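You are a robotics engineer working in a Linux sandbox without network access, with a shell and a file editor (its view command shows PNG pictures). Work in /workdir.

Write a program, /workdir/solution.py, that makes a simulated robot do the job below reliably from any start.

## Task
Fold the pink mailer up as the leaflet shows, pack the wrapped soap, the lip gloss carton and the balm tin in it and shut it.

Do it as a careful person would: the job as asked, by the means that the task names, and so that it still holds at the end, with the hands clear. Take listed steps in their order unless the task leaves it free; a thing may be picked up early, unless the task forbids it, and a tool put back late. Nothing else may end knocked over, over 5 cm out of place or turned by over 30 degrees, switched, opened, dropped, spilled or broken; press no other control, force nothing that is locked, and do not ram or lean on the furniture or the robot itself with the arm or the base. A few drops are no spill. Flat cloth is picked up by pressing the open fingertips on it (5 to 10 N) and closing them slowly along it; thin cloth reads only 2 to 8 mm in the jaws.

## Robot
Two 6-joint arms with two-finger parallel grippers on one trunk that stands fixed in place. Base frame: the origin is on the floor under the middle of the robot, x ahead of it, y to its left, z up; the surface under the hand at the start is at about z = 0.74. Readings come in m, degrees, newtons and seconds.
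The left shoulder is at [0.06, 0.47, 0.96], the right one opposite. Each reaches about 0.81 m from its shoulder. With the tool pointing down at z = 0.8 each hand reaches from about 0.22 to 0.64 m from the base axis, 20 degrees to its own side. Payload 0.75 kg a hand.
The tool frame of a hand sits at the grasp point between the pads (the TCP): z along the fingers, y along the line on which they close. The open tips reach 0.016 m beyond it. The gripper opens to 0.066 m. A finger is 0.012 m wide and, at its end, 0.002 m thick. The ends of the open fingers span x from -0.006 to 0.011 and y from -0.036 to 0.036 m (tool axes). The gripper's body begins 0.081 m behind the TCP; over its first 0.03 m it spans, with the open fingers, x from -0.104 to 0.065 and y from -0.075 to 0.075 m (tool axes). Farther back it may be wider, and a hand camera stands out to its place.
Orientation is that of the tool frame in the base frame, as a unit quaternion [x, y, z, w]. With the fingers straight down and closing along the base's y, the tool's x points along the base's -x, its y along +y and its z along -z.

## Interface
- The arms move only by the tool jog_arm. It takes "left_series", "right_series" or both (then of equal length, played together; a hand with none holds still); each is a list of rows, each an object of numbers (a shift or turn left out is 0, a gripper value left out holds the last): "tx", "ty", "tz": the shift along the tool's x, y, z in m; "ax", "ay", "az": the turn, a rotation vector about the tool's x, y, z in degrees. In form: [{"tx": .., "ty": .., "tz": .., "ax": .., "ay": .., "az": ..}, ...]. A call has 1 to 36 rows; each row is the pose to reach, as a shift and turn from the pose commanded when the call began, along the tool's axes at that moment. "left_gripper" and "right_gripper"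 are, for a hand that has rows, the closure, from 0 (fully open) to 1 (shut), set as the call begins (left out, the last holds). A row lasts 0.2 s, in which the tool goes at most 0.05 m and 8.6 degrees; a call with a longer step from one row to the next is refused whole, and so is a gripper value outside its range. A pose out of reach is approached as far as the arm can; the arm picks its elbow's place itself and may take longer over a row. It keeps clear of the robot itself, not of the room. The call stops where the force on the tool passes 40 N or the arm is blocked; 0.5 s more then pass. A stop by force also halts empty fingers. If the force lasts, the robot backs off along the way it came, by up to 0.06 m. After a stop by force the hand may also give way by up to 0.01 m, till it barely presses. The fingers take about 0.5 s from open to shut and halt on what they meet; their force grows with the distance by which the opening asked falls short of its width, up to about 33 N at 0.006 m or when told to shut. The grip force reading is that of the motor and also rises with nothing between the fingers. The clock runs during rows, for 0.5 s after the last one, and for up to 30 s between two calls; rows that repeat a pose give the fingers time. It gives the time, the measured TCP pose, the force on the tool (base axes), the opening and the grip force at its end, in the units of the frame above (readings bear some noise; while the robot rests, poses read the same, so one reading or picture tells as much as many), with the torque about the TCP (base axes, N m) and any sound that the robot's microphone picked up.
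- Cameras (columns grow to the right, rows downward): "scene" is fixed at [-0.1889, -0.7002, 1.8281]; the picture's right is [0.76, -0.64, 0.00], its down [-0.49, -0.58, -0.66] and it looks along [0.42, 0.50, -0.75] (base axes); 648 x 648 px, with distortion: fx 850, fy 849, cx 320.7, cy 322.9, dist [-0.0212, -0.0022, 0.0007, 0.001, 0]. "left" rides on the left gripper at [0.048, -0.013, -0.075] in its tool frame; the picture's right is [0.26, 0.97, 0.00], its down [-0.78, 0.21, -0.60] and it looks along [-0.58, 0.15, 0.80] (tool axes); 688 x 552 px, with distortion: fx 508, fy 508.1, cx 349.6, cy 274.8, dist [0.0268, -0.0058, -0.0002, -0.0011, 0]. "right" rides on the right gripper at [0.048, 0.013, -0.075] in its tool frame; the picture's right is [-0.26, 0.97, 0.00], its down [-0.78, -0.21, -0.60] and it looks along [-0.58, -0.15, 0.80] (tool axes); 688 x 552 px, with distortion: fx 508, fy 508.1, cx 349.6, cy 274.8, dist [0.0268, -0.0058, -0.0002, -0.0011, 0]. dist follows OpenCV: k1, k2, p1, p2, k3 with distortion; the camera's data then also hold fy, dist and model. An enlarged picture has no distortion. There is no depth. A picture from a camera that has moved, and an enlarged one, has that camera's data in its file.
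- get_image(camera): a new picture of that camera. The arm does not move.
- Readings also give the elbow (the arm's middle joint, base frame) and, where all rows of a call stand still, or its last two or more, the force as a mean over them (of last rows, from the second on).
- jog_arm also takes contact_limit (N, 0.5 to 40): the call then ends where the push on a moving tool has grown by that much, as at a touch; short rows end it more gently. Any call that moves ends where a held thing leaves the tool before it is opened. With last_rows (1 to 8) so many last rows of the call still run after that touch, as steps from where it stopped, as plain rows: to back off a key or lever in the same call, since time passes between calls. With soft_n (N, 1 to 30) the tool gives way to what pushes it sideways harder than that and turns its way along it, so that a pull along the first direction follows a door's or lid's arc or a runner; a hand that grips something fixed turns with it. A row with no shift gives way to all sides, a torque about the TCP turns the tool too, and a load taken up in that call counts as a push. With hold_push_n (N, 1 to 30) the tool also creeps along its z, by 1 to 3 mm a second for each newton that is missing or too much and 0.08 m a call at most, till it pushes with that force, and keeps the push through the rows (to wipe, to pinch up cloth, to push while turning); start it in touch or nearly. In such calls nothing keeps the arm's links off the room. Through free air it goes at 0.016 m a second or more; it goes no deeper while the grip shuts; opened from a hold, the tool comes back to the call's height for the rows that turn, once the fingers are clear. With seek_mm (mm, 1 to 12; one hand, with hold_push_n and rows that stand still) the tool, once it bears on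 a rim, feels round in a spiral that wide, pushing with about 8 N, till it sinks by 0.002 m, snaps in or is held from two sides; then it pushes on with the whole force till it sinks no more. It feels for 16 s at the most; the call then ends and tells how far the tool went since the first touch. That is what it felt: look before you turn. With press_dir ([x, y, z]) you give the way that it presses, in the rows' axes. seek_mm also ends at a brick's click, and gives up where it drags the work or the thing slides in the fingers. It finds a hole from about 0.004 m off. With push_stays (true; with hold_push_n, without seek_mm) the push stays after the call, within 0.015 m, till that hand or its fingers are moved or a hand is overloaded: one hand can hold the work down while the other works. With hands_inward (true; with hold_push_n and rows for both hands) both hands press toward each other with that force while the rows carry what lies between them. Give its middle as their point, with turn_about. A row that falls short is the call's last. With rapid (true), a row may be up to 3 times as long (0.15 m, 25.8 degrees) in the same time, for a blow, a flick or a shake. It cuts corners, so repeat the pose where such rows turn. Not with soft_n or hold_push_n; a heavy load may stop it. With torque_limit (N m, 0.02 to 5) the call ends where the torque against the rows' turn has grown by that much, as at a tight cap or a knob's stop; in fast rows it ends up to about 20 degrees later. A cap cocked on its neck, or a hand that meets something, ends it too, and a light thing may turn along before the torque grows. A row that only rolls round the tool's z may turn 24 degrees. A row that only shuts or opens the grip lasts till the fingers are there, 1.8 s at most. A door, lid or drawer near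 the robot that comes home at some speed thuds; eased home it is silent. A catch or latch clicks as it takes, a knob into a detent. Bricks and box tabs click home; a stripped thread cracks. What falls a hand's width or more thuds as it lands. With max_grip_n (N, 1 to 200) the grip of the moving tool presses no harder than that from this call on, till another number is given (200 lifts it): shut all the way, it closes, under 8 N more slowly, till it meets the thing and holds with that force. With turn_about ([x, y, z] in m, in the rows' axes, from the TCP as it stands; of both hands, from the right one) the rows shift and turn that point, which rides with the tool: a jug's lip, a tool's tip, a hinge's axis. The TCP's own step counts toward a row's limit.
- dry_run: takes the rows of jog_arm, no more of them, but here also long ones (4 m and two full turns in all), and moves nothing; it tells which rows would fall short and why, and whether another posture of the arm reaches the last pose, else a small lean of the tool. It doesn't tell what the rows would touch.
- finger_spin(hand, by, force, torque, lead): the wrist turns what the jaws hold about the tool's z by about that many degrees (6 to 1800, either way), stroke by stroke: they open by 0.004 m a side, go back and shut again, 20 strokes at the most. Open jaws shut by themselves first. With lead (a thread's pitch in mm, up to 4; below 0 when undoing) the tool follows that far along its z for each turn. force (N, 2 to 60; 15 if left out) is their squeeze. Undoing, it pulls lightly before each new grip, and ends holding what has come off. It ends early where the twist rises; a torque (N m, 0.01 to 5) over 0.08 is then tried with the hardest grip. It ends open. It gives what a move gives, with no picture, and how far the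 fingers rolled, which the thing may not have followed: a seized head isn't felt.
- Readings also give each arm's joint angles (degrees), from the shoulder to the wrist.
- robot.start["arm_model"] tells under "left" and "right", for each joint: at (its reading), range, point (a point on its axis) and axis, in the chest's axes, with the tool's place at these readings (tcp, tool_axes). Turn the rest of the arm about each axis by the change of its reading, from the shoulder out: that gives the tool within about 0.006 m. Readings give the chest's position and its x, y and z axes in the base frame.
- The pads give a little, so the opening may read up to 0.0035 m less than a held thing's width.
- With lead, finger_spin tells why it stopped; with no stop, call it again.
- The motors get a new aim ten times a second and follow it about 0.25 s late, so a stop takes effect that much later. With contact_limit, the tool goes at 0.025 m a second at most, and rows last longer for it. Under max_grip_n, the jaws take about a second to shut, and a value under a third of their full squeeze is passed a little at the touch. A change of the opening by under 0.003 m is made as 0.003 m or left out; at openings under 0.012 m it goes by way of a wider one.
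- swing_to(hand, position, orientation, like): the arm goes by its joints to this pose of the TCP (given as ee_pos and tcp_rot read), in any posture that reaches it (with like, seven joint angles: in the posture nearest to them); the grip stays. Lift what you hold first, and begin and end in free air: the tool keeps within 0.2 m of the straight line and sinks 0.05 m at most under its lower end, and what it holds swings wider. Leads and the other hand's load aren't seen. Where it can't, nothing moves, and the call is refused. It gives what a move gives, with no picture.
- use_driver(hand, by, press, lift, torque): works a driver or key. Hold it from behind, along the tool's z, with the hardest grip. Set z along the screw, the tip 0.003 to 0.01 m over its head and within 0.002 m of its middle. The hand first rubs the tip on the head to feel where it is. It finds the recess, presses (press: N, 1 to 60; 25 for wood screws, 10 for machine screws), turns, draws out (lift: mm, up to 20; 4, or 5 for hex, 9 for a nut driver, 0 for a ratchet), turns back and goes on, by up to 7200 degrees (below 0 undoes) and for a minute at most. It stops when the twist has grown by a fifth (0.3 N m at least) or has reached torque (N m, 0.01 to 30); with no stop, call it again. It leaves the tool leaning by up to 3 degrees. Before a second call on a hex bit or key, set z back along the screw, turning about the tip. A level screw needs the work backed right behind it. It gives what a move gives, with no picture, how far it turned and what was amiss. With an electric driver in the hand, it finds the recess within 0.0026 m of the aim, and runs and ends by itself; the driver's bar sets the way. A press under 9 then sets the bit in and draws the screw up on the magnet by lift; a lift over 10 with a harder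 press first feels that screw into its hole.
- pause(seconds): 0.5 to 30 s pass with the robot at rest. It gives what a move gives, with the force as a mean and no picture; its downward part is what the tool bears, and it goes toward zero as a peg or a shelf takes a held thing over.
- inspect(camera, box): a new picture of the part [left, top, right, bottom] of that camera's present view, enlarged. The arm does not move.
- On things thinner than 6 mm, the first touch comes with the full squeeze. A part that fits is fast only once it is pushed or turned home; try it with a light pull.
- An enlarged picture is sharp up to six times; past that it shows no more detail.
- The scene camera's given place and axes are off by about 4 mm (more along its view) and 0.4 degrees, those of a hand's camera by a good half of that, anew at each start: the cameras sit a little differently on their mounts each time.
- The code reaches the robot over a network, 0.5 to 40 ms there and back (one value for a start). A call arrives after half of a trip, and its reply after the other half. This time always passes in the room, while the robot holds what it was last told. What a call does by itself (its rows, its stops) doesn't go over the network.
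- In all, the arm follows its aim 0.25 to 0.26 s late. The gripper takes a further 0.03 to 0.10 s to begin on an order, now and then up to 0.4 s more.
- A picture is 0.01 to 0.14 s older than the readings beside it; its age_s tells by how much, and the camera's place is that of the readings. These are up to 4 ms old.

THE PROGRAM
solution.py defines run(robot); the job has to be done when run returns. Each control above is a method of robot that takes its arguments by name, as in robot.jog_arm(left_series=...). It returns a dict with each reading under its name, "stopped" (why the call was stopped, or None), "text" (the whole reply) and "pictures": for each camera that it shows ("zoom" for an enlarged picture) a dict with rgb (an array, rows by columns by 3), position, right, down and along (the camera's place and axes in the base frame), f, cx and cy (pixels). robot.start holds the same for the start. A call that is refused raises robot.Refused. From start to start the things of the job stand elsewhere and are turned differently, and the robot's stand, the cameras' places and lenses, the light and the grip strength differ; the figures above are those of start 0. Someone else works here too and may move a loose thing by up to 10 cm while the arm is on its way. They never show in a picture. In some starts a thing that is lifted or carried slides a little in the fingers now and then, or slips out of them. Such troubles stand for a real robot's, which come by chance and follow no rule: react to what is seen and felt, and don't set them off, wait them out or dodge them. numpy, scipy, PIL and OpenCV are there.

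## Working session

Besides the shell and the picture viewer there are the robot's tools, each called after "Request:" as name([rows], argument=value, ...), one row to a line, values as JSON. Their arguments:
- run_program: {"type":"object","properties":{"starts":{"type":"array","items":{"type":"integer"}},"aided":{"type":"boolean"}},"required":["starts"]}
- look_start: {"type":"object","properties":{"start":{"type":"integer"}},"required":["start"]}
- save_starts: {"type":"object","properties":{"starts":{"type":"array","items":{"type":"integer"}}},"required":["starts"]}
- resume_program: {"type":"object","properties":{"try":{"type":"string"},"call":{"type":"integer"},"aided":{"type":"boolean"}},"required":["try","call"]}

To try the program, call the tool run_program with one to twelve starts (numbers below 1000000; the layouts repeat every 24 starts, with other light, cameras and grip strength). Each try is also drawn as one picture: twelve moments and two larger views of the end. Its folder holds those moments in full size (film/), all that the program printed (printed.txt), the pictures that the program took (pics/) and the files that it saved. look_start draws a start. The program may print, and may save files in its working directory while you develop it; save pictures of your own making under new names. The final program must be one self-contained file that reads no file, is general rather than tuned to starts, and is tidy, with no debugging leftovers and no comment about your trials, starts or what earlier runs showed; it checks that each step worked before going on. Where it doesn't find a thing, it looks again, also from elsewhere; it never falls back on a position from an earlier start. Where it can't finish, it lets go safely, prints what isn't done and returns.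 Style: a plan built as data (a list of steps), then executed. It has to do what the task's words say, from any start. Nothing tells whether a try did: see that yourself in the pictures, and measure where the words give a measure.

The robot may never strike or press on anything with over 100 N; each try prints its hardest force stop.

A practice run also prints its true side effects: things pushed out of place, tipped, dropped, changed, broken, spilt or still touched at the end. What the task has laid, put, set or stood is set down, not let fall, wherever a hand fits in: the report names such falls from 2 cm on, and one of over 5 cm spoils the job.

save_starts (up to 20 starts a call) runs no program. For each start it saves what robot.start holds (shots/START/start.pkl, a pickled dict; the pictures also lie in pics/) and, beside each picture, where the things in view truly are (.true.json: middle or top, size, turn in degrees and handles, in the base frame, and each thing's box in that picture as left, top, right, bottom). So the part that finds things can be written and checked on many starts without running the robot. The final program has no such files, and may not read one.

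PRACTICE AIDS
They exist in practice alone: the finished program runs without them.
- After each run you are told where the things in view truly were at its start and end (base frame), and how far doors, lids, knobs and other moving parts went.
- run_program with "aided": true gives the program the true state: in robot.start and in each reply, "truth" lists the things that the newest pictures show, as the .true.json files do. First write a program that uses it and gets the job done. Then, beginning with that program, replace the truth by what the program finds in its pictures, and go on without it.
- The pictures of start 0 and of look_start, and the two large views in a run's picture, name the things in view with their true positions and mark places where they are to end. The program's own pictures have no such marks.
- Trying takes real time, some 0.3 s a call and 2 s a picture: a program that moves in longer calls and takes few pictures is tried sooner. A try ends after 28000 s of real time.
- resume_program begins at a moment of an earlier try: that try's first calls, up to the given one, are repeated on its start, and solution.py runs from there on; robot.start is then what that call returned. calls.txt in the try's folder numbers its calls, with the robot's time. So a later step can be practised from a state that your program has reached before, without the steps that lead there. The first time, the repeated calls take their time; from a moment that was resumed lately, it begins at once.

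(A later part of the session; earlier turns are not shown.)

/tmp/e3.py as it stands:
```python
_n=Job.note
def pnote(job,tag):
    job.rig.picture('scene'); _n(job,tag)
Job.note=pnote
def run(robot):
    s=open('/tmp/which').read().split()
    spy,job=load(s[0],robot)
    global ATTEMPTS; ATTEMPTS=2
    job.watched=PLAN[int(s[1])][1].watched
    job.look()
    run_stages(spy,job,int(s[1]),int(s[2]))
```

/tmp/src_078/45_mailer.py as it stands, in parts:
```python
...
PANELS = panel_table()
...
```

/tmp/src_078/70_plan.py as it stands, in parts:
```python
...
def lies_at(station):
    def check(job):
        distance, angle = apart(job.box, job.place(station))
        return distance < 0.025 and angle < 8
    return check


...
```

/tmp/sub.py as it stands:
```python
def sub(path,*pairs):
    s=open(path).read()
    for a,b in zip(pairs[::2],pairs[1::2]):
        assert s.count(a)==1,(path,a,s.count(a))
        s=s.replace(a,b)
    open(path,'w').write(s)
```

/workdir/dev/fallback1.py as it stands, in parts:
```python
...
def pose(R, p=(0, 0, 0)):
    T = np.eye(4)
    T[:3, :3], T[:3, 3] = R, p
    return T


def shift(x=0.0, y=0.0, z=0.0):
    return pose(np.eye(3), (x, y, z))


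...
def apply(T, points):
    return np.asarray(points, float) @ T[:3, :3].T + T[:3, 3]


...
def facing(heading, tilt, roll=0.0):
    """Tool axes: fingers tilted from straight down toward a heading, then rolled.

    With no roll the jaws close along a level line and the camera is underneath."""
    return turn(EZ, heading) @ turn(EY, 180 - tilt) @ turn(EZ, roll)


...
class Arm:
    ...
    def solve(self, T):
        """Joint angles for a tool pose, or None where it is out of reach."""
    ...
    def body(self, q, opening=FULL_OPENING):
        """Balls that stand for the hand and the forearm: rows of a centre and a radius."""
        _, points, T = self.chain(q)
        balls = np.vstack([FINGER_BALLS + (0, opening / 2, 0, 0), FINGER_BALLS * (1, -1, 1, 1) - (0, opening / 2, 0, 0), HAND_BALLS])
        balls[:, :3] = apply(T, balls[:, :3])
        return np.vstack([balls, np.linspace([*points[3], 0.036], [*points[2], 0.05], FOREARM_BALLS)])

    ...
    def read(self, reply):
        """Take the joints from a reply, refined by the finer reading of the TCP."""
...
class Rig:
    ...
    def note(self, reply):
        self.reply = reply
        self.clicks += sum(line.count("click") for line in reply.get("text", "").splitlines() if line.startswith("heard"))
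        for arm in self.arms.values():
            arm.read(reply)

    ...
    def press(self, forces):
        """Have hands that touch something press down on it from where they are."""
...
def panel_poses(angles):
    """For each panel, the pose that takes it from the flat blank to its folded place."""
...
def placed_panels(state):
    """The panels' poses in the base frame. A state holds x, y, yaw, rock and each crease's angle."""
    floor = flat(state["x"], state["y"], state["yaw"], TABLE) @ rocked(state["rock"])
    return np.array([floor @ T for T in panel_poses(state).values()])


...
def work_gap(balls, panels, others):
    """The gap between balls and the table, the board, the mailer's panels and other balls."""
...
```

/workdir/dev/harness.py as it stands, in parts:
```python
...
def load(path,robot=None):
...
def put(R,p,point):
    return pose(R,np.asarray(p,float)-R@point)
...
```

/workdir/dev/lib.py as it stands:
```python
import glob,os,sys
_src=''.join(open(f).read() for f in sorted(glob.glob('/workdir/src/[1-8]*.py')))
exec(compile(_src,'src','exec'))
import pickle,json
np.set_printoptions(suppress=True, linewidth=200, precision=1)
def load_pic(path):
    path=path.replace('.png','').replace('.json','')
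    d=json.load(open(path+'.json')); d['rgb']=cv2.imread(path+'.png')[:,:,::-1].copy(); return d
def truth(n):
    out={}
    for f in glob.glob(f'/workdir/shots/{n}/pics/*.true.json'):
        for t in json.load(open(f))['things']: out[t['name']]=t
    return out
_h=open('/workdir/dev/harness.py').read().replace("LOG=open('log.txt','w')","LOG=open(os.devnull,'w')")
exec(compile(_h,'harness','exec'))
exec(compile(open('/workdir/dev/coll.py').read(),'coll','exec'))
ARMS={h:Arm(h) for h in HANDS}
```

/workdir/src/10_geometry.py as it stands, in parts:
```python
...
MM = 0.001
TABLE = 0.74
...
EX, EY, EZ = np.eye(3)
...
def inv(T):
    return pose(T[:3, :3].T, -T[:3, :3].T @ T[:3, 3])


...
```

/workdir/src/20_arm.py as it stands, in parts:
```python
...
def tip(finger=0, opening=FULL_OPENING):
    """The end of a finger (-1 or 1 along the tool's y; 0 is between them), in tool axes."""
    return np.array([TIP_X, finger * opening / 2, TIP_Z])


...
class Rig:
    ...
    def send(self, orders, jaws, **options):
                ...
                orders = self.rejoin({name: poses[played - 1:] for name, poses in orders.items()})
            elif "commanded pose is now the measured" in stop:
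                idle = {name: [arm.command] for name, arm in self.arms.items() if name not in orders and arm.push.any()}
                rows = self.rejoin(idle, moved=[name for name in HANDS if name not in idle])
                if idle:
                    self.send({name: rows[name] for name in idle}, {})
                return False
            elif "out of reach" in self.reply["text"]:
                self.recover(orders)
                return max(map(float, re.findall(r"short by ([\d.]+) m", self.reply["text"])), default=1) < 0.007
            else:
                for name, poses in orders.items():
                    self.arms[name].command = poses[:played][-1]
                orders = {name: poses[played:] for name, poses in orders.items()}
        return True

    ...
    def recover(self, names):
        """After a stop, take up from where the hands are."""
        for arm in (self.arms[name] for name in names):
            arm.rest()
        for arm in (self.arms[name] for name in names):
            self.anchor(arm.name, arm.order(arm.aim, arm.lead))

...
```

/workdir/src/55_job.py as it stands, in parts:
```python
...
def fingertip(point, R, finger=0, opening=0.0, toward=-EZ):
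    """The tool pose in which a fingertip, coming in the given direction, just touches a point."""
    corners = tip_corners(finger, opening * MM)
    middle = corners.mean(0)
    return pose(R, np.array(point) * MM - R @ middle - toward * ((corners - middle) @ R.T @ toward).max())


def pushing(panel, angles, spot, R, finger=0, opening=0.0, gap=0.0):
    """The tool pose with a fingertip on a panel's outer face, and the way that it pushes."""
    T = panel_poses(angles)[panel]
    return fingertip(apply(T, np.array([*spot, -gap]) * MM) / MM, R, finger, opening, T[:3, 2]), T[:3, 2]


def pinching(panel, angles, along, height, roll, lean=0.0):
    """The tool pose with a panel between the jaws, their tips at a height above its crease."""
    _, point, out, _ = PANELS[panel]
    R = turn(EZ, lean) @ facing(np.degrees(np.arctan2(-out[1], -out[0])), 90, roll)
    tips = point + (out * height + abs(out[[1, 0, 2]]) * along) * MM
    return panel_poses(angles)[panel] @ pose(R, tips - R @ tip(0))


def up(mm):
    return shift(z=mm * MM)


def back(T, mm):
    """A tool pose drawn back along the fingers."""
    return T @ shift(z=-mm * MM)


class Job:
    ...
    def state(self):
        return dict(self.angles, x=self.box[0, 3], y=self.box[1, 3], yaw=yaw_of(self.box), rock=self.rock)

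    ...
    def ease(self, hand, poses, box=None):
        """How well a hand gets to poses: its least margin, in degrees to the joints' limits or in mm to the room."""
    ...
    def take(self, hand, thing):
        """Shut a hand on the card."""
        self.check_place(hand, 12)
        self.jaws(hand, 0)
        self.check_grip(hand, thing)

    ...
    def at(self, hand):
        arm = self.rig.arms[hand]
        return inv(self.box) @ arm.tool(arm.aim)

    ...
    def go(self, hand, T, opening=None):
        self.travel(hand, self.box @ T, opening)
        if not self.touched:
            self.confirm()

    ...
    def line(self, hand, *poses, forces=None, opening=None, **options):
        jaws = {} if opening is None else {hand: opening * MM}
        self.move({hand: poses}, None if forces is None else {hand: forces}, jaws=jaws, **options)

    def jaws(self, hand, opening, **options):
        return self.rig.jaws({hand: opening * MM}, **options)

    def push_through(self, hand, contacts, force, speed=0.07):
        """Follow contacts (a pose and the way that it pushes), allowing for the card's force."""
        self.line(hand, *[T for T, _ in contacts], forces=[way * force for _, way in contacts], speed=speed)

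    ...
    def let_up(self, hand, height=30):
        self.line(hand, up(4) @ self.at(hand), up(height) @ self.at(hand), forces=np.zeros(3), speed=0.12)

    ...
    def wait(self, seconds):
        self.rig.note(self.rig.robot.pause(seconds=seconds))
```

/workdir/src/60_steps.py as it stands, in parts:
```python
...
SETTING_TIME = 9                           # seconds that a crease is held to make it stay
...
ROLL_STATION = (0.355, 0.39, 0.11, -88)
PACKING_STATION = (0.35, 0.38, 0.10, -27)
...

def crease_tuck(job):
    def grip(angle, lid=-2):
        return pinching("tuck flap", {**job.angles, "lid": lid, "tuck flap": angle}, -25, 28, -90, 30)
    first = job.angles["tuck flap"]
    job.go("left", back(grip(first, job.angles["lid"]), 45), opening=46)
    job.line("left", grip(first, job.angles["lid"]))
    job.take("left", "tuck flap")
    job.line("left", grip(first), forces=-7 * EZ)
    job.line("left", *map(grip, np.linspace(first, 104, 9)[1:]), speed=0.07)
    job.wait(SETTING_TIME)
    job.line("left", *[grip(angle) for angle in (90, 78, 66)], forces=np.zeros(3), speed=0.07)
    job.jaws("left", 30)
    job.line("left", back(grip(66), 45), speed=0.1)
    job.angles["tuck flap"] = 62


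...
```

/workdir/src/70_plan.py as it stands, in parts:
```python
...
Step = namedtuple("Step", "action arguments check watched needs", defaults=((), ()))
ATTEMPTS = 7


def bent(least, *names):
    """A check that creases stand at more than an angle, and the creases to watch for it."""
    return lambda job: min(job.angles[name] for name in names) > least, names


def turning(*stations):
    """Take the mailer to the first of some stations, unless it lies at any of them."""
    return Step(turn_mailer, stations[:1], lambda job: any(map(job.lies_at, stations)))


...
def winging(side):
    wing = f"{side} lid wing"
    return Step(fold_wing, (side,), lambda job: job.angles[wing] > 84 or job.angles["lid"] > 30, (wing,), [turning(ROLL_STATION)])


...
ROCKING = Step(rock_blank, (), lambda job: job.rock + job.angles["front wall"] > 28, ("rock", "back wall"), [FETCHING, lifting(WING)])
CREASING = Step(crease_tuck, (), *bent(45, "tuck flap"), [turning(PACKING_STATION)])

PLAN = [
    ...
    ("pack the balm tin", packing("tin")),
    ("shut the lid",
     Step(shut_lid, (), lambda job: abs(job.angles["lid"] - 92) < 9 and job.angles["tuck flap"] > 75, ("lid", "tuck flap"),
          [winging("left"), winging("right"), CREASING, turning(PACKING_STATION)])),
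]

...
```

Request:
resume_program(try="086_start23", call=452, aided=true)

```text
start 23: the program ran to its end; ended at 1195 s after 59 calls; force stops 1, the hardest at 46 N; side effects: none; picture: runs/091_start23/film.png
truly, at the start (base frame, m): pink mailer middle [0.301, 0.061, 0.741], turned -92.0 degrees; wrapped soap middle [0.335, -0.257, 0.755], turned 99.0 degrees; pink mailer inside top [0.305, 0.061, 0.743], turned -92.0 degrees; lip gloss carton middle [0.419, -0.244, 0.755], turned 99.0 degrees; balm tin middle [0.498, -0.231, 0.754], turned 99.0 degrees; pink mailer front wall middle [0.211, 0.063, 0.741], turned to 0.0 degrees (shut 90.0, open 0.0); project board middle [0.419, -0.244, 0.743], turned 99.0 degrees; pink mailer back wall middle [0.392, 0.058, 0.741], turned to -0.0 degrees (shut 90.0, open 0.0); pink mailer left outer wall middle [0.305, 0.186, 0.741], turned to -0.0 degrees (shut 90.0, open 0.0); pink mailer right inner wall middle [0.296, -0.133, 0.741], turned to 0.0 degrees (shut 90.0, open 0.0); pink mailer left front ear middle [0.216, 0.179, 0.741], turned to -0.0 degrees (shut 90.0, open 0.0); pink mailer right outer wall middle [0.298, -0.064, 0.741], turned to -0.0 degrees (shut 90.0, open 0.0); pink mailer right front ear middle [0.209, -0.053, 0.741], turned to -0.0 degrees (shut 90.0, open 0.0); pink mailer left back ear middle [0.394, 0.174, 0.741], turned to 0.0 degrees (shut 90.0, open 0.0); pink mailer left wall top middle [0.306, 0.22, 0.741], turned to 0.0 degrees (shut 90.0, open 0.0); pink mailer right wall top middle [0.297, -0.099, 0.741], turned to 0.0 degrees (shut 90.0, open 0.0)
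truly, at the end (base frame, m): pink mailer middle [0.378, 0.122, 0.741], turned -28.0 degrees; wrapped soap middle [0.328, 0.143, 0.752], turned 63.0 degrees; pink mailer inside top [0.38, 0.125, 0.743], turned -28.0 degrees; lip gloss carton middle [0.37, 0.127, 0.752], turned 63.0 degrees; balm tin middle [0.418, 0.104, 0.751], turned 177.0 degrees; pink mailer left lid wing middle [0.304, 0.157, 0.818], turned to 91.1 degrees (shut 90.0, open 0.0); pink mailer left wall top middle [0.298, 0.164, 0.805], turned to 80.3 degrees (shut 90.0, open 0.0); pink mailer left outer wall middle [0.295, 0.165, 0.773], turned to 89.6 degrees (shut 90.0, open 0.0); pink mailer left inner wall middle [0.301, 0.162, 0.775], turned to 99.0 degrees (shut 90.0, open 0.0); pink mailer lid middle [0.382, 0.131, 0.837], turned to 54.6 degrees (shut 90.0, open 0.0); pink mailer back wall middle [0.405, 0.173, 0.773], turned to 91.2 degrees (shut 90.0, open 0.0); project board middle [0.419, -0.243, 0.743], turned 99.0 degrees; tray middle [0.506, -0.75, 0.757], turned -90.0 degrees; pink mailer left front ear middle [0.283, 0.135, 0.771], turned to 89.5 degrees (shut 90.0, open 0.0); pink mailer tuck flap middle [0.348, 0.065, 0.862], turned to 47.6 degrees (shut 90.0, open 0.0); pink mailer right lid wing middle [0.446, 0.082, 0.818], turned to 98.2 degrees (shut 90.0, open 0.0)
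truly, parts that move: pink mailer front wall turns from 90 (shut) to 0 (open) degrees: 0 at the start, 0 to 91.2 on the way, 91 at the end; pink mailer back wall turns from 90 (shut) to 0 (open) degrees: -0 at the start, -0 to 91.2 on the way, 91.2 at the end; pink mailer left outer wall turns from 90 (shut) to 0 (open) degrees: -0 at the start, -0 to 89.7 on the way, 89.6 at the end; pink mailer right inner wall turns from 90 (shut) to 0 (open) degrees: 0 at the start, 0 to 99.1 on the way, 99.1 at the end; pink mailer left front ear turns from 90 (shut) to 0 (open) degrees: -0 at the start, -0 to 89.5 on the way, 89.5 at the end; pink mailer right outer wall turns from 90 (shut) to 0 (open) degrees: -0 at the start, -0 to 89.7 on the way, 89.6 at the end; pink mailer right front ear turns from 90 (shut) to 0 (open) degrees: -0 at the start, -0 to -0 on the way, -0 at the end; pink mailer left back ear turns from 90 (shut) to 0 (open) degrees: 0 at the start, 0 to 0 on the way, 0 at the end
#456 LOOK 0.76 HAND 11s at(358,108,-28) err(-1,1,0.7) rock 0/0 l=55/54 liw=90/99 lwto=90/80 tuf=52/54
#461 (2, [78, 32, 32]) l:m[-1 -3 -0] op49 r:m[ 0 -2  1] op66 box(-2,1,1,z0,t0) bw=90 fw=91 l=56 liw=99 llwi=91 lwto=80 riw=99 rlwi=98 row=90 rwto=80 tuf=56
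#463 (6, [92, 34, 34]) l:m[-1 -3 -0] op46 r:m[ 0 -2  1] op66 box(-1,6,1,z0,t0) l=59 lfe=90 tuf=58
#465 (12, [105, 37, 40]) l:m[-2 -4  0] op46 r:m[ 0 -2  1] op66 box(-2,12,1,z0,t0) l=62
#467 (18, [118, 40, 52]) l:m[-1 -1  4] op46 r:m[ 0 -2  1] op66 box(-2,24,1,z0,t0) 
#469 (24, [122, 42, 68]) l:m[-1 -1  3] op57 r:m[ 0 -2  1] op66 box(-2,31,2,z0,t0) 
#472 (36, [120, 42, 68]) l:m[-2  1  4] op57 r:m[ 0 -2  1] op66 box(-2,31,2,z0,t0) 
#474 (48, [120, 42, 68]) l:m[-2  1  4] op57 r:m[ 0 -2  1] op66 box(-2,31,2,z0,t0) 
#476 (58, [120, 42, 68]) l:m[-1 -1 -1] op57 r:m[ 0 -2  1] op66 box(-2,31,2,z0,t0) l=72
#478 (65, [118, 39, 66]) l:m[-0 -1 -0] op57 r:m[ 0 -2  1] op66 box(-2,31,2,z0,t0) l=75
#479 in l:m[-0 -1 -0] op57 r:m[ 0 -2  1] op66 box(-2,31,2,z0,t0) 
#481 (68, 10) l:m[-2 -3  2] op66 r:m[ 0 -2  1] op66 box(-2,26,-0,z0,t0) low=90
#483 (72, 0) l:m[-1 -4  2] op66 r:m[ 0 -2  1] op66 box(-2,26,-0,z0,t0) l=76
#485 (80, -10) l:m[-1 -3  2] op66 r:m[ 0 -2  1] op66 box(-2,26,-0,z0,t0) l=82
#487 (90, -10) l:m[-2 -1  4] op66 r:m[ 0 -2  1] op66 box(-2,26,-0,z0,t0) l=86 tuf=50
#495 LOOK 0.82 HAND 18s at(370,130,-28) err(-2,1,0.1) rock 0/0 l=55/54 liw=90/99 llwi=84/91 lwto=90/80 tuf=47/48
#496 shut_lid done l:m[-1  1 -4] op66 r:m[ 0 -2  2] op66 box(-2,1,0,z0,t0) l=54 tuf=48
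Trouble: shut lid did not come out right.
#497 TROUBLE shut lid did not come out right l:m[-1  1 -4] op66 r:m[ 0 -2  2] op66 box(-2,1,0,z0,t0) 
#501 LOOK 0.84 HAND 11s at(370,131,-28) err(-2,0,0.0) rock 0/0 l=55/54 liw=90/99 llwi=84/91 lwto=90/80 tuf=47/48
STOP 504 stopped in row 6 (left hand): the force on the tool passed its limit at 46 N (the readings
Trouble: the left hand was stopped.
#507 TROUBLE the left hand was stopped l:m[-0 -0  0] op40 r:m[-0  0 -0] op66 box(9,-4,0,z0,t0) l=87 tuf=39
GAVE UP 12 shut the lid 507 a step failed again and again
soap [-54.  -4.  12.] 91 0
carton [-9.  1. 12.] 91 0
tin [44.  4. 11.] -155 0
#511 end ([0.378, 0.122, 0.741], -28.0, 0) bw=91 l=55 lfe=90 liw=99 llwi=91 low=90 lwto=80 rlwi=98 tuf=48
```

```bash
cd /workdir; cat > /tmp/c1.py <<'EOF'
import sys; sys.path.insert(0,'/workdir/dev')
from lib import *
import itertools
jobs=[load(ck+'/ck_12.pkl') for ck in ('086_start23','086_start11')]
for job in jobs:
  for dv in (0,25):
    box=job.box@shift(0,dv*MM)
    L,Rr=job.rig.arms['left'],job.rig.arms['right']
    print('dv',dv)
    for along,lean in ((-25,30),(-45,45),(-55,60)):
        G=[pinching("tuck flap", {**job.angles, "lid": lid, "tuck flap": t}, along, 28, -90, lean) for lid,t in ((55,52),(40,55),(20,60),(0,70),(-25,85),(-2,60),(-2,104))]
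        ms=[round(job.ease('left',[T],box)) for T in G]
        A=np.vstack([L.body(L.solve(box@T),0.04) for T in G+[back(G[0],45)] if L.solve(box@T) is not None])
        out=[]
        for u,h in ((35,95),(45,105),(55,115)):
            T=fingertip((u,-40,62),facing(h,75,90)); m=job.ease('right',[T,up(12)@back(T,60)],box)
            if m<0: out.append((u,h,round(m))); continue
            B=Rr.body(Rr.solve(box@T),0)
            out.append((u,h,round(m),round((np.linalg.norm(A[:,None,:3]-B[:,:3],axis=2)-A[:,None,3]-B[:,3]).min()*1000)))
        print(along,lean,ms,round((A[:,2]-A[:,3]-TABLE).min()*1000),out)
EOF
python3 /tmp/c1.py
```

```text
dv 0
-25 30 [-7, 3, 17, 26, 38, 34, 8] -6 [(35, 95, 0), (45, 105, 21, -1), (55, 115, 18, 23)]
-45 45 [-53, 6, 22, 35, 42, 43, 17] 2 [(35, 95, 0), (45, 105, 21, 51), (55, 115, 18, 78)]
-55 60 [-41, -7, 20, 38, 28, 36, 26] 12 [(35, 95, 0), (45, 105, 21, 83), (55, 115, 18, 106)]
dv 25
-25 30 [-3, 3, 19, 29, 40, 37, 8] -6 [(35, 95, 0, -18), (45, 105, 18, -1), (55, 115, 16, 23)]
-45 45 [-53, 7, 27, 37, 38, 45, 17] 2 [(35, 95, 0, 25), (45, 105, 18, 51), (55, 115, 16, 78)]
-55 60 [-37, 5, 20, 34, 24, 31, 26] 12 [(35, 95, 0, 59), (45, 105, 18, 83), (55, 115, 16, 106)]
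dv 0
-25 30 [-2, 10, 23, 33, 43, 41, 15] 17 [(35, 95, 8, -3), (45, 105, 18, 11), (55, 115, 15, 32)]
-45 45 [-25, 20, 33, 42, 40, 47, 24] 23 [(35, 95, 8, 35), (45, 105, 18, 57), (55, 115, 15, 83)]
-55 60 [-14, 27, 39, 36, 27, 33, 31] 30 [(35, 95, 8, 70), (45, 105, 18, 94), (55, 115, 15, 112)]
dv 25
-25 30 [-33, 13, 26, 36, 45, 44, 17] 17 [(35, 95, 8, -3), (45, 105, 16, 11), (55, 115, 12, 32)]
-45 45 [-25, 22, 35, 44, 37, 43, 25] 23 [(35, 95, 8, 35), (45, 105, 16, 57), (55, 115, 12, 83)]
-55 60 [-14, 28, 40, 32, 24, 30, 31] 30 [(35, 95, 8, 70), (45, 105, 16, 94), (55, 115, 12, 112)]
```

```bash
cd /workdir; cat > /tmp/c1.py <<'EOF'
import sys; sys.path.insert(0,'/workdir/dev')
from lib import *
import itertools
jobs=[load(ck+'/ck_12.pkl') for ck in ('086_start23','086_start11')]
for job in jobs:
  for dv in (0,25):
    box=job.box@shift(0,dv*MM)
    L,Rr=job.rig.arms['left'],job.rig.arms['right']
    print('dv',dv)
    for h,t,roll in itertools.product((5,20,35),(65,78),(0,90,-90)):
        def under(lid,gap):
            T=panel_poses({**job.angles,'lid':lid,'tuck flap':50})['tuck flap']
            return fingertip(apply(T,np.array([-52,272,3+gap])*MM)/MM,facing(h,t,roll),toward=-T[:3,2])
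        G=[back(under(55,24),50),under(55,24)]+[under(l,0) for l in (55,35,10,-30)]
        ms=[round(job.ease('left',[T],box)) for T in G]
        if min(ms)<5: continue
        A=np.vstack([L.body(L.solve(box@T),0.0) for T in G])
        T=fingertip((50,-40,62),facing(110,75,90)); B=Rr.body(Rr.solve(box@T),0)
        pan={k:v for k,v in zip(PANELS,box@inv(job.box)@placed_panels({**job.state(),'lid':55,'tuck flap':50}))}
        print(h,t,roll,ms,round((A[:,2]-A[:,3]-TABLE).min()*1000),round((np.linalg.norm(A[:,None,:3]-B[:,:3],axis=2)-A[:,None,3]-B[:,3]).min()*1000),round(work_gap(L.body(L.solve(box@G[1]),0),pan,B)*1000))
EOF
python3 /tmp/c1.py
```

```text
dv 0
dv 25
dv 0
5 65 0 [16, 8, 20, 25, 28, 17] 75 98 -2
5 65 90 [5, 14, 11, 34, 28, 17] 64 99 -9
5 65 -90 [5, 16, 14, 30, 27, 17] 64 99 -8
20 65 90 [5, 7, 9, 45, 37, 24] 64 98 -11
20 65 -90 [5, 8, 9, 23, 20, 23] 64 98 -10
35 65 90 [5, 8, 10, 39, 48, 34] 64 96 -12
35 65 -90 [5, 7, 10, 19, 18, 22] 64 97 -11
dv 25
5 65 0 [13, 11, 16, 22, 24, 11] 75 98 -2
5 65 90 [5, 25, 23, 30, 24, 15] 64 99 -9
5 65 -90 [5, 25, 25, 29, 24, 15] 64 99 -8
20 65 0 [18, 15, 21, 29, 33, 21] 75 97 -4
20 65 90 [5, 18, 16, 40, 33, 22] 64 98 -11
20 65 -90 [5, 19, 17, 25, 22, 21] 64 98 -10
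35 65 0 [18, 15, 21, 33, 36, 30] 75 88 -5
35 65 90 [5, 19, 17, 42, 44, 31] 64 96 -12
35 65 -90 [5, 19, 16, 21, 19, 23] 64 97 -11
```

```bash
cd /workdir; cat > /tmp/c1.py <<'EOF'
import sys; sys.path.insert(0,'/workdir/dev')
from lib import *
import itertools
jobs=[load(ck+'/ck_12.pkl') for ck in ('086_start23','086_start11')]
for job in jobs:
  for dv in (0,25):
    box=job.box@shift(0,dv*MM)
    L,Rr=job.rig.arms['left'],job.rig.arms['right']
    print('dv',dv,[(h,t,r,round(job.ease('left',[T,up(12)@back(T,50)],box))) for h,t,r in itertools.product((-30,-15,0),(62,72),(0,90,-90)) for T in [fingertip((-78,-30,62),facing(h,t,r))] if job.ease('left',[T,up(12)@back(T,50)],box)>5])
    for h,t,roll in itertools.product((100,115),(70,80,88),(0,)):
        def under(lid,gap):
            T=panel_poses({**job.angles,'lid':lid,'tuck flap':50})['tuck flap']
            return fingertip(apply(T,np.array([20,272,3+gap])*MM)/MM,facing(h,t,roll),toward=-T[:3,2])
        G=[back(under(55,24),50),under(55,24)]+[under(l,0) for l in (55,35,10,-30)]
        ms=[round(job.ease('right',[T],box)) for T in G]
        if min(ms)<0: print(h,t,ms); continue
        A=np.vstack([Rr.body(Rr.solve(box@T),0.0) for T in G])
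        print(h,t,roll,ms,round((A[:,2]-A[:,3]-TABLE).min()*1000))
EOF
python3 /tmp/c1.py
```

```text
dv 0 []
100 70 [-6, -5, -4, 3, 15, 6]
100 80 [-11, -10, -9, -5, 2, 15]
100 88 [-14, -12, -11, -8, -4, 6]
115 70 0 [9, 10, 13, 23, 28, 18] 54
115 80 0 [0, 2, 4, 11, 22, 16] 34
115 88 [-5, -2, -1, 5, 14, 14]
dv 25 []
100 70 [-5, -3, -2, 6, 12, 6]
100 80 [-10, -8, -8, -3, 4, 12]
100 88 [-12, -10, -10, -7, -2, 10]
115 70 0 [12, 14, 16, 27, 26, 11] 54
115 80 0 [3, 5, 7, 14, 26, 10] 34
115 88 [-2, 1, 2, 8, 17, 8]
dv 0 []
100 70 0 [1, 2, 4, 14, 14, 10] 66
100 80 [-6, -5, -3, 2, 11, 12]
100 88 [-10, -7, -7, -3, 3, 10]
115 70 0 [18, 19, 22, 32, 27, 4] 66
115 80 0 [7, 10, 12, 20, 25, 5] 47
115 88 0 [2, 5, 6, 13, 22, 2] 32
dv 25 []
100 70 0 [3, 5, 7, 19, 12, 4] 66
100 80 [-5, -3, -1, 4, 15, 5]
100 88 [-8, -6, -5, -1, 6, 3]
115 70 [21, 23, 27, 28, 23, -90]
115 80 [10, 13, 15, 24, 21, -90]
115 88 [5, 8, 9, 16, 18, -90]
```

```bash
cd /workdir; cat > /tmp/c1.py <<'EOF'
import sys; sys.path.insert(0,'/workdir/dev')
from lib import *
import itertools
jobs=[load(ck+'/ck_12.pkl') for ck in ('086_start23','086_start11')]
for h,t,roll in itertools.product((-20,0,20,40),(50,58,65),(0,90,-90)):
  out=[]
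  for job in jobs:
    for dv in (0,25):
        box=job.box@shift(0,dv*MM)
        def under(lid,gap):
            T=panel_poses({**job.angles,'lid':lid,'tuck flap':50})['tuck flap']
            return fingertip(apply(T,np.array([-58,262,3+gap])*MM)/MM,facing(h,t,roll),toward=-T[:3,2])
        G=[shift(-0.035)@under(55,32),under(55,32)]+[under(l,g) for l,g in ((55,20),(35,18),(10,12),(-30,5))]
        out.append(min(round(job.ease('left',[T],box)) for T in G))
  if min(out)>3: print(h,t,roll,out)
EOF
python3 /tmp/c1.py
```

```text
20 50 0 [9, 9, 20, 20]
40 50 0 [9, 9, 20, 20]
```

```bash
cd /workdir; cat > /tmp/ed.py <<'EOF'
exec(open('/tmp/sub.py').read())
s=open('src/60_steps.py').read()
s=s[:s.index('def crease_tuck(job):')]+'''def reopen_lid(job):
    """Pin the front wall under the right fingers' flank, and lift a lid that has sprung half open back upright."""
    def under(lid, gap):
        T = panel_poses({**job.angles, "lid": lid})["tuck flap"]
        return fingertip(apply(T, np.array([-60, 262, 3 + gap]) * MM) / MM, facing(25, 48), toward=-T[:3, 2])
    first, brace = job.angles["lid"], fingertip((50, -40, 61), facing(110, 75, 90))
    job.go("right", up(12) @ back(brace, 60), opening=0)
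    job.line("right", up(12) @ brace, brace)
    job.rig.press({"right": 14})
    job.note("braced")
    job.go("left", shift(-0.04) @ under(first, 42), opening=0)
    job.line("left", under(first, 42))
    job.note("under")
    job.line("left", *map(under, np.linspace(first, -35, 9), np.linspace(26, 4, 9)))
    job.note("back")
    job.wait(SETTING_TIME)
    job.line("left", under(-15, 15), under(0, 35), shift(-0.05) @ under(0, 35), speed=0.08)
    job.let_up("right", 15)
    job.line("right", back(job.at("right"), 50), speed=0.12)
    job.angles["lid"] = 5


def holding_tuck(job, lid, tuck):
    return pinching("tuck flap", {**job.angles, "lid": lid, "tuck flap": tuck}, -25, 28, -90, 30)


def crease_tuck(job):
    first = job.angles["tuck flap"]
    job.go("left", back(holding_tuck(job, job.angles["lid"], first), 45), opening=46)
    job.line("left", holding_tuck(job, job.angles["lid"], first))
    job.take("left", "tuck flap")
    job.line("left", holding_tuck(job, -2, first), forces=-7 * EZ)
    job.line("left", *[holding_tuck(job, -2, angle) for angle in np.linspace(first, 104, 9)[1:]], speed=0.07)
    job.wait(SETTING_TIME)
    job.line("left", *[holding_tuck(job, -2, angle) for angle in (90, 78, 66)], forces=np.zeros(3), speed=0.07)
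    job.jaws("left", 30)
    job.line("left", back(job.at("left"), 45), speed=0.1)
    job.angles["tuck flap"] = 62


def astride_tuck(job, lid, tuck, on_tuck=32, on_lid=32):
    """The tool pose and the opening with fingertips on the tuck flap and the lid, so far from their crease."""
    poses = panel_poses({**job.angles, "lid": lid, "tuck flap": tuck})
    front, rear = (apply(poses[name], (0, v * MM, 0)) for name, v in (("tuck flap", 237 + on_tuck), ("lid", 237 - on_lid)))
    R = facing(90, np.degrees(np.arctan2(*(rear - front)[:0:-1])), 90)
    return pose(R, (front + rear) / 2 - R @ tip(0)), np.linalg.norm(rear - front) / MM


def lid_in_reach(job):
    poses = [holding_tuck(job, -2, 104), astride_tuck(job, 0, 60)[0], astride_tuck(job, 60, 118)[0]]
    return job.lies_at(PACKING_STATION) or job.ease("left", poses) > 5


def lid_contact(job, lid, tilt):
    R = facing(90, tilt, 90)
    return pushing("lid", {**job.angles, "lid": lid}, (0, 176), R, int(np.sign(R[1, 1])), 66)


def tuck_lid_in(job):
    """Bend the tuck flap in, lead it behind the front wall, and push the lid down.

    The rear finger bears low on the lid, where its push offsets the front finger's, so that the mailer stays put."""
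    def follow(*ways):
        for way in ways:
            T, opening = astride_tuck(job, *way)
            job.line("left", T, opening=opening - 3, forces=-2 * EZ, speed=0.03)
            job.note(way)
    T, opening = astride_tuck(job, job.angles["lid"], job.angles["tuck flap"])
    job.go("left", back(T, 40), opening=opening)
    job.line("left", T)
    follow((2, 78), (6, 92, 34, 34), (12, 105, 37, 40), (18, 118, 40, 52), (24, 122, 42, 68))
    job.wait(SETTING_TIME)
    follow((36, 120, 42, 68), (48, 120, 42, 68), (58, 120, 42, 68), (65, 118, 39, 66))
    job.note("in")
    job.line("left", lid_contact(job, 68, 10)[0], opening=66, speed=0.04)
    job.push_through("left", [lid_contact(job, *way) for way in ((72, 0), (80, -10), (90, -10))], 5, speed=0.04)
    job.note("down")
    job.wait(SETTING_TIME)
    job.let_up("left")
    job.angles.update({"lid": 90, "tuck flap": 90})


def press_lid(job):
    R = facing(90, 0)
    job.go("left", pushing("lid", job.angles, (0, 210), R, 0, 66, gap=35)[0], opening=66)
    job.push_through("left", [pushing("lid", {**job.angles, "lid": lid}, (0, 210), R, 0, 66) for lid in (job.angles["lid"], 90)], 5, speed=0.03)
    job.rig.press({"left": 12})
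    job.wait(SETTING_TIME)
    job.let_up("left")
    job.angles["lid"] = 90
'''
open('src/60_steps.py','w').write(s)
sub('src/70_plan.py',
'''CREASING = Step(crease_tuck, (), *bent(45, "tuck flap"), [turning(PACKING_STATION)])
''','''REOPENING = Step(reopen_lid, (), lambda job: job.angles["lid"] < 25, LID)
FACING = Step(turn_mailer, (PACKING_STATION,), lid_in_reach)
CREASING = Step(crease_tuck, (), *bent(52, "tuck flap"), [FACING])
TUCKING = Step(tuck_lid_in, (), lambda job: job.angles["lid"] > 66 and job.angles["tuck flap"] > 72, LID,
               [REOPENING, winging("left"), winging("right"), CREASING, FACING])
''',
'''    ("shut the lid",
     Step(shut_lid, (), lambda job: abs(job.angles["lid"] - 92) < 9 and job.angles["tuck flap"] > 75, ("lid", "tuck flap"),
          [winging("left"), winging("right"), CREASING, turning(PACKING_STATION)])),
''','''    ("shut the lid", Step(press_lid, (), lambda job: TUCKING.check(job) and job.angles["lid"] > 85, LID, [TUCKING])),
''',
'''lambda job: job.angles[wing] > 84 or job.angles["lid"] > 30, (wing,), [turning(ROLL_STATION)])''','''*bent(84, wing), [turning(ROLL_STATION)])''',
'''ATTEMPTS = 7
''','''ATTEMPTS = 7
LID = ("lid", "tuck flap")
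''')
EOF
python3 /tmp/ed.py; dev/mk.sh < /tmp/e3.py
```

```text
(no output)
```

Request:
resume_program(try="086_start23", call=452, aided=true)

```text
start 23: the program ran to its end; ended at 1178 s after 37 calls; force stops 0; side effects: none; picture: runs/092_start23/film.png
truly, at the start (base frame, m): pink mailer middle [0.301, 0.061, 0.741], turned -92.0 degrees; wrapped soap middle [0.335, -0.257, 0.755], turned 99.0 degrees; pink mailer inside top [0.305, 0.061, 0.743], turned -92.0 degrees; lip gloss carton middle [0.419, -0.244, 0.755], turned 99.0 degrees; balm tin middle [0.498, -0.231, 0.754], turned 99.0 degrees; pink mailer front wall middle [0.211, 0.063, 0.741], turned to 0.0 degrees (shut 90.0, open 0.0); project board middle [0.419, -0.244, 0.743], turned 99.0 degrees; pink mailer back wall middle [0.392, 0.058, 0.741], turned to -0.0 degrees (shut 90.0, open 0.0); pink mailer left outer wall middle [0.305, 0.186, 0.741], turned to -0.0 degrees (shut 90.0, open 0.0); pink mailer right inner wall middle [0.296, -0.133, 0.741], turned to 0.0 degrees (shut 90.0, open 0.0); pink mailer left front ear middle [0.216, 0.179, 0.741], turned to -0.0 degrees (shut 90.0, open 0.0); pink mailer right outer wall middle [0.298, -0.064, 0.741], turned to -0.0 degrees (shut 90.0, open 0.0); pink mailer right front ear middle [0.209, -0.053, 0.741], turned to -0.0 degrees (shut 90.0, open 0.0); pink mailer left back ear middle [0.394, 0.174, 0.741], turned to 0.0 degrees (shut 90.0, open 0.0); pink mailer left wall top middle [0.306, 0.22, 0.741], turned to 0.0 degrees (shut 90.0, open 0.0); pink mailer right wall top middle [0.297, -0.099, 0.741], turned to 0.0 degrees (shut 90.0, open 0.0)
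truly, at the end (base frame, m): pink mailer middle [0.358, 0.111, 0.741], turned -27.0 degrees; wrapped soap middle [0.311, 0.13, 0.752], turned 65.0 degrees; pink mailer inside top [0.36, 0.114, 0.743], turned -27.0 degrees; lip gloss carton middle [0.352, 0.115, 0.752], turned 64.0 degrees; balm tin middle [0.399, 0.094, 0.751], turned 178.0 degrees; pillow mist middle [0.336, -0.72, 0.786], turned -90.0 degrees; earplugs middle [0.326, -0.8, 0.752], turned -78.0 degrees; pink mailer left lid wing middle [0.285, 0.145, 0.82], turned to 91.1 degrees (shut 90.0, open 0.0); pink mailer left wall top middle [0.278, 0.151, 0.805], turned to 80.3 degrees (shut 90.0, open 0.0); project board middle [0.419, -0.243, 0.743], turned 99.0 degrees; pink mailer lid middle [0.364, 0.121, 0.838], turned to 53.5 degrees (shut 90.0, open 0.0); pink mailer back wall middle [0.385, 0.163, 0.773], turned to 90.5 degrees (shut 90.0, open 0.0); pink mailer left outer wall middle [0.275, 0.152, 0.773], turned to 89.6 degrees (shut 90.0, open 0.0); pink mailer left inner wall middle [0.281, 0.149, 0.775], turned to 99.0 degrees (shut 90.0, open 0.0); tray middle [0.506, -0.75, 0.757], turned -90.0 degrees; pink mailer left front ear middle [0.263, 0.122, 0.771], turned to 89.5 degrees (shut 90.0, open 0.0)
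truly, parts that move: pink mailer front wall turns from 90 (shut) to 0 (open) degrees: 0 at the start, 0 to 91 on the way, 90.6 at the end; pink mailer back wall turns from 90 (shut) to 0 (open) degrees: -0 at the start, -0 to 90.5 on the way, 90.5 at the end; pink mailer left outer wall turns from 90 (shut) to 0 (open) degrees: -0 at the start, -0 to 89.6 on the way, 89.6 at the end; pink mailer right inner wall turns from 90 (shut) to 0 (open) degrees: 0 at the start, 0 to 99.1 on the way, 99.1 at the end; pink mailer left front ear turns from 90 (shut) to 0 (open) degrees: -0 at the start, -0 to 89.5 on the way, 89.5 at the end; pink mailer right outer wall turns from 90 (shut) to 0 (open) degrees: -0 at the start, -0 to 89.6 on the way, 89.6 at the end; pink mailer right front ear turns from 90 (shut) to 0 (open) degrees: -0 at the start, -0 to -0 on the way, -0 at the end; pink mailer left back ear turns from 90 (shut) to 0 (open) degrees: 0 at the start, 0 to 0 on the way, 0 at the end
#456 LOOK 0.75 HAND 11s at(358,109,-27) err(-1,0,0.6) rock 0/0 l=55/54 liw=90/99 lwto=90/80 tuf=52/54
#461 braced l:m[-1  2  3] op66 r:m[-0  2 -0] op0 box(-2,1,1,z0,t0) bw=90 fw=91 l=54 lfe=90 llwi=91 lwto=80 riw=99 rlwi=98 row=90 rwto=80 tuf=54
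NOTE 462 ["left hand out of reach, approached as far as the arm can: row 34 (row 34: the arm would meet the robot's body; short by 0.003 m and 0.0 degrees)"]
Trouble: the left hand was stopped on its way.
#464 TROUBLE the left hand was stopped on its way l:m[-0  0 -0] op0 r:m[-0  2 -0] op0 box(-2,1,1,z0,t0) liw=99 low=90
#474 LOOK 0.76 HAND 11s at(358,109,-27) err(-2,0,0.4) rock 0/0 l=55/54 liw=90/99 llwi=85/91 lwto=90/80 tuf=52/54
#479 braced l:m[ 1 -0  2] op66 r:m[-1  2 -0] op0 box(-3,1,0,z0,t0) 
NOTE 480 ["left hand out of reach, approached as far as the arm can: row 34 (row 34: the arm would meet the robot's body; short by 0.004 m and 0.0 degrees)"]
Trouble: the left hand was stopped on its way.
#482 TROUBLE the left hand was stopped on its way l:m[ 0  0 -0] op0 r:m[-1  2 -0] op0 box(-3,1,0,z0,t0) 
GAVE UP 12 shut the lid 482 a step failed again and again
soap [-51.  -4.  12.] 92 0
carton [-8.  2. 12.] 91 0
tin [44.  4. 11.] -155 0
#489 end ([0.358, 0.111, 0.741], -27.0, 0) bw=90 l=54 lfe=90 liw=99 llwi=91 low=90 lwto=80 tuf=54
```

```bash
cd /workdir; cat > /tmp/ed.py <<'EOF'
exec(open('/tmp/sub.py').read())
sub('src/60_steps.py','job.go("left", shift(-0.04) @ under(first, 42), opening=0)','job.go("left", back(under(first, 42), 55), opening=0)')
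sub('src/20_arm.py','''                self.recover(orders)
                return max(map(float, re.findall(r"short by ([\\d.]+) m", self.reply["text"])), default=1) < 0.007
''','''                short = max(map(float, re.findall(r"short by ([\\d.]+) m", self.reply["text"])), default=1)
                self.recover(orders)
                return short < 0.007 and all(len(poses) <= played for poses in orders.values())
''')
EOF
python3 /tmp/ed.py; dev/mk.sh < /tmp/e3.py
```

```text
(no output)
```

Request:
resume_program(try="086_start23", call=452, aided=true)

```text
start 23: the program ran to its end; ended at 1447 s after 147 calls; force stops 0; side effects: none; picture: runs/093_start23/film.png
truly, at the start (base frame, m): pink mailer middle [0.301, 0.061, 0.741], turned -92.0 degrees; wrapped soap middle [0.335, -0.257, 0.755], turned 99.0 degrees; pink mailer inside top [0.305, 0.061, 0.743], turned -92.0 degrees; lip gloss carton middle [0.419, -0.244, 0.755], turned 99.0 degrees; balm tin middle [0.498, -0.231, 0.754], turned 99.0 degrees; pink mailer front wall middle [0.211, 0.063, 0.741], turned to 0.0 degrees (shut 90.0, open 0.0); project board middle [0.419, -0.244, 0.743], turned 99.0 degrees; pink mailer back wall middle [0.392, 0.058, 0.741], turned to -0.0 degrees (shut 90.0, open 0.0); pink mailer left outer wall middle [0.305, 0.186, 0.741], turned to -0.0 degrees (shut 90.0, open 0.0); pink mailer right inner wall middle [0.296, -0.133, 0.741], turned to 0.0 degrees (shut 90.0, open 0.0); pink mailer left front ear middle [0.216, 0.179, 0.741], turned to -0.0 degrees (shut 90.0, open 0.0); pink mailer right outer wall middle [0.298, -0.064, 0.741], turned to -0.0 degrees (shut 90.0, open 0.0); pink mailer right front ear middle [0.209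, -0.053, 0.741], turned to -0.0 degrees (shut 90.0, open 0.0); pink mailer left back ear middle [0.394, 0.174, 0.741], turned to 0.0 degrees (shut 90.0, open 0.0); pink mailer left wall top middle [0.306, 0.22, 0.741], turned to 0.0 degrees (shut 90.0, open 0.0); pink mailer right wall top middle [0.297, -0.099, 0.741], turned to 0.0 degrees (shut 90.0, open 0.0)
truly, at the end (base frame, m): pink mailer middle [0.411, 0.164, 0.741], turned -38.0 degrees; wrapped soap middle [0.362, 0.188, 0.752], turned 52.0 degrees; pink mailer inside top [0.413, 0.167, 0.743], turned -38.0 degrees; lip gloss carton middle [0.4, 0.166, 0.752], turned 52.0 degrees; balm tin middle [0.443, 0.133, 0.751], turned 167.0 degrees; pillow mist middle [0.336, -0.72, 0.786], turned -90.0 degrees; pink mailer left lid wing middle [0.345, 0.212, 0.819], turned to 91.1 degrees (shut 90.0, open 0.0); pink mailer left wall top middle [0.34, 0.219, 0.805], turned to 80.4 degrees (shut 90.0, open 0.0); pink mailer left outer wall middle [0.337, 0.221, 0.773], turned to 89.6 degrees (shut 90.0, open 0.0); pink mailer left inner wall middle [0.343, 0.217, 0.775], turned to 98.9 degrees (shut 90.0, open 0.0); pink mailer lid middle [0.418, 0.173, 0.838], turned to 54.2 degrees (shut 90.0, open 0.0); earplugs middle [0.326, -0.8, 0.752], turned -78.0 degrees; pink mailer back wall middle [0.447, 0.21, 0.773], turned to 90.6 degrees (shut 90.0, open 0.0); pink mailer tuck flap middle [0.373, 0.115, 0.862], turned to 53.1 degrees (shut 90.0, open 0.0); project board middle [0.419, -0.243, 0.743], turned 99.0 degrees; tray middle [0.506, -0.75, 0.757], turned -90.0 degrees
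truly, parts that move: pink mailer front wall turns from 90 (shut) to 0 (open) degrees: 0 at the start, 0 to 91.2 on the way, 90.8 at the end; pink mailer back wall turns from 90 (shut) to 0 (open) degrees: -0 at the start, -0 to 90.6 on the way, 90.6 at the end; pink mailer left outer wall turns from 90 (shut) to 0 (open) degrees: -0 at the start, -0 to 89.6 on the way, 89.6 at the end; pink mailer right inner wall turns from 90 (shut) to 0 (open) degrees: 0 at the start, 0 to 99.1 on the way, 99 at the end; pink mailer left front ear turns from 90 (shut) to 0 (open) degrees: -0 at the start, -0 to 89.5 on the way, 89.5 at the end; pink mailer right outer wall turns from 90 (shut) to 0 (open) degrees: -0 at the start, -0 to 89.6 on the way, 89.6 at the end; pink mailer right front ear turns from 90 (shut) to 0 (open) degrees: -0 at the start, -0 to 89.5 on the way, 89.5 at the end; pink mailer left back ear turns from 90 (shut) to 0 (open) degrees: 0 at the start, 0 to 0 on the way, 0 at the end
33) err(-2,0,0.5) rock 0/0 l=53/53 liw=90/99 lwto=90/80 tuf=54/54
#524 tuck_lid_in done l:m[-2  0 -1] op66 r:m[-3 -3  1] op0 box(-3,0,1,z0,t0) l=53
Trouble: tuck lid in did not come out right.
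#525 TROUBLE tuck lid in did not come out right l:m[-2  0 -1] op66 r:m[-3 -3  1] op0 box(-3,0,1,z0,t0) 
#529 LOOK 0.79 HAND 9s at(385,141,-33) err(-2,0,0.6) rock 0/0 l=53/53 liw=90/99 lwto=90/80 tuf=54/54
#534 braced l:m[-1  3 -0] op66 r:m[-0  1 -0] op0 box(-2,1,1,z0,t0) 
#537 under l:m[-4 -4 -1] op0 r:m[6 2 0] op0 box(3,1,1,z3,t1) tuf=61
#539 back l:m[-0 -2 -2] op0 r:m[ 4  2 -0] op0 box(6,7,-2,z0,t0) l=-22 tuf=40
#549 LOOK 0.90 HAND 3s at(397,142,-38) err(-2,-0,0.4) rock 0/0 l=-4/-4 liw=90/99 lwto=90/80 tuf=50/49
#550 reopen_lid done l:m[-2  3 -2] op66 r:m[-1 -1 -1] op0 box(-2,-0,1,z0,t0) l=-4 tuf=49
#562 LOOK 0.91 1s at(399,149,-38) err(-1,-0,0.6) rock 0/0 liw=90/99 lwto=90/80 tuf=63/61
#563 crease_tuck done l:m[ 0  1 -3] op30 r:m[-2 -2  0] op0 box(-1,-0,1,z0,t0) l=2 tuf=61
#568 (2, 78) l:m[ 0 -0  4] op49 r:m[-2 -2  0] op0 box(-1,-0,1,z0,t0) l=8 tuf=66
#570 (6, 92, 34, 34) l:m[ 0 -1  5] op46 r:m[-2 -2  0] op0 box(-1,-0,1,z0,t0) l=14 tuf=79
#572 (12, 105, 37, 40) l:m[-0 -3  6] op46 r:m[-2 -2  0] op0 box(-1,-0,1,z0,t0) l=21 tuf=90
#574 (18, 118, 40, 52) l:m[ 1 -3  5] op47 r:m[-2 -2  0] op0 box(-0,12,2,z0,t0) l=33 tuf=96
#576 (24, 122, 42, 68) l:m[ 1 -6  6] op58 r:m[-2 -2  0] op0 box(-1,14,1,z0,t0) l=42 tuf=90
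#579 (36, 120, 42, 68) l:m[ 0 -3  4] op58 r:m[-2 -2  0] op0 box(-2,18,1,z0,t0) l=53 tuf=82
#581 (48, 120, 42, 68) l:m[-0 -3  0] op58 r:m[-2 -2  0] op0 box(-3,20,1,z0,t0) l=65 tuf=75
#583 (58, 120, 42, 68) l:m[-0 -3  1] op58 r:m[-2 -2  1] op0 box(-2,22,1,z0,t0) l=71
#585 (65, 118, 39, 66) l:m[-0 -2  0] op58 r:m[-2 -2  1] op0 box(-2,22,1,z0,t0) l=74
#586 in l:m[-0 -2  0] op58 r:m[-2 -2  1] op0 box(-2,22,1,z0,t0) 
#589 down l:m[ 0 -1  5] op66 r:m[-2 -2  1] op0 box(-1,16,-0,z0,t0) l=86 tuf=49
#596 LOOK 0.79 HAND 15s at(413,161,-38) err(-5,0,0.6) rock 0/0 l=54/54 liw=90/99 lwto=90/80 tuf=54/53
#597 tuck_lid_in done l:m[-0 -0 -3] op66 r:m[-2 -2  1] op0 box(-6,1,1,z0,t0) l=54 tuf=53
Trouble: tuck lid in did not come out right.
#598 TROUBLE tuck lid in did not come out right l:m[-0 -0 -3] op66 r:m[-2 -2  1] op0 box(-6,1,1,z0,t0) 
GAVE UP 12 shut the lid 598 a step failed again and again
soap [-54. -11.  12.] 90 0
carton [-10.  -5.  12.] 90 0
tin [44. -5. 11.] -155 0
#599 end ([0.411, 0.164, 0.741], -38.0, 0) bw=91 fw=91 l=54 liw=99 llwi=91 low=90 lwto=80 rlwi=98 tuf=53
```

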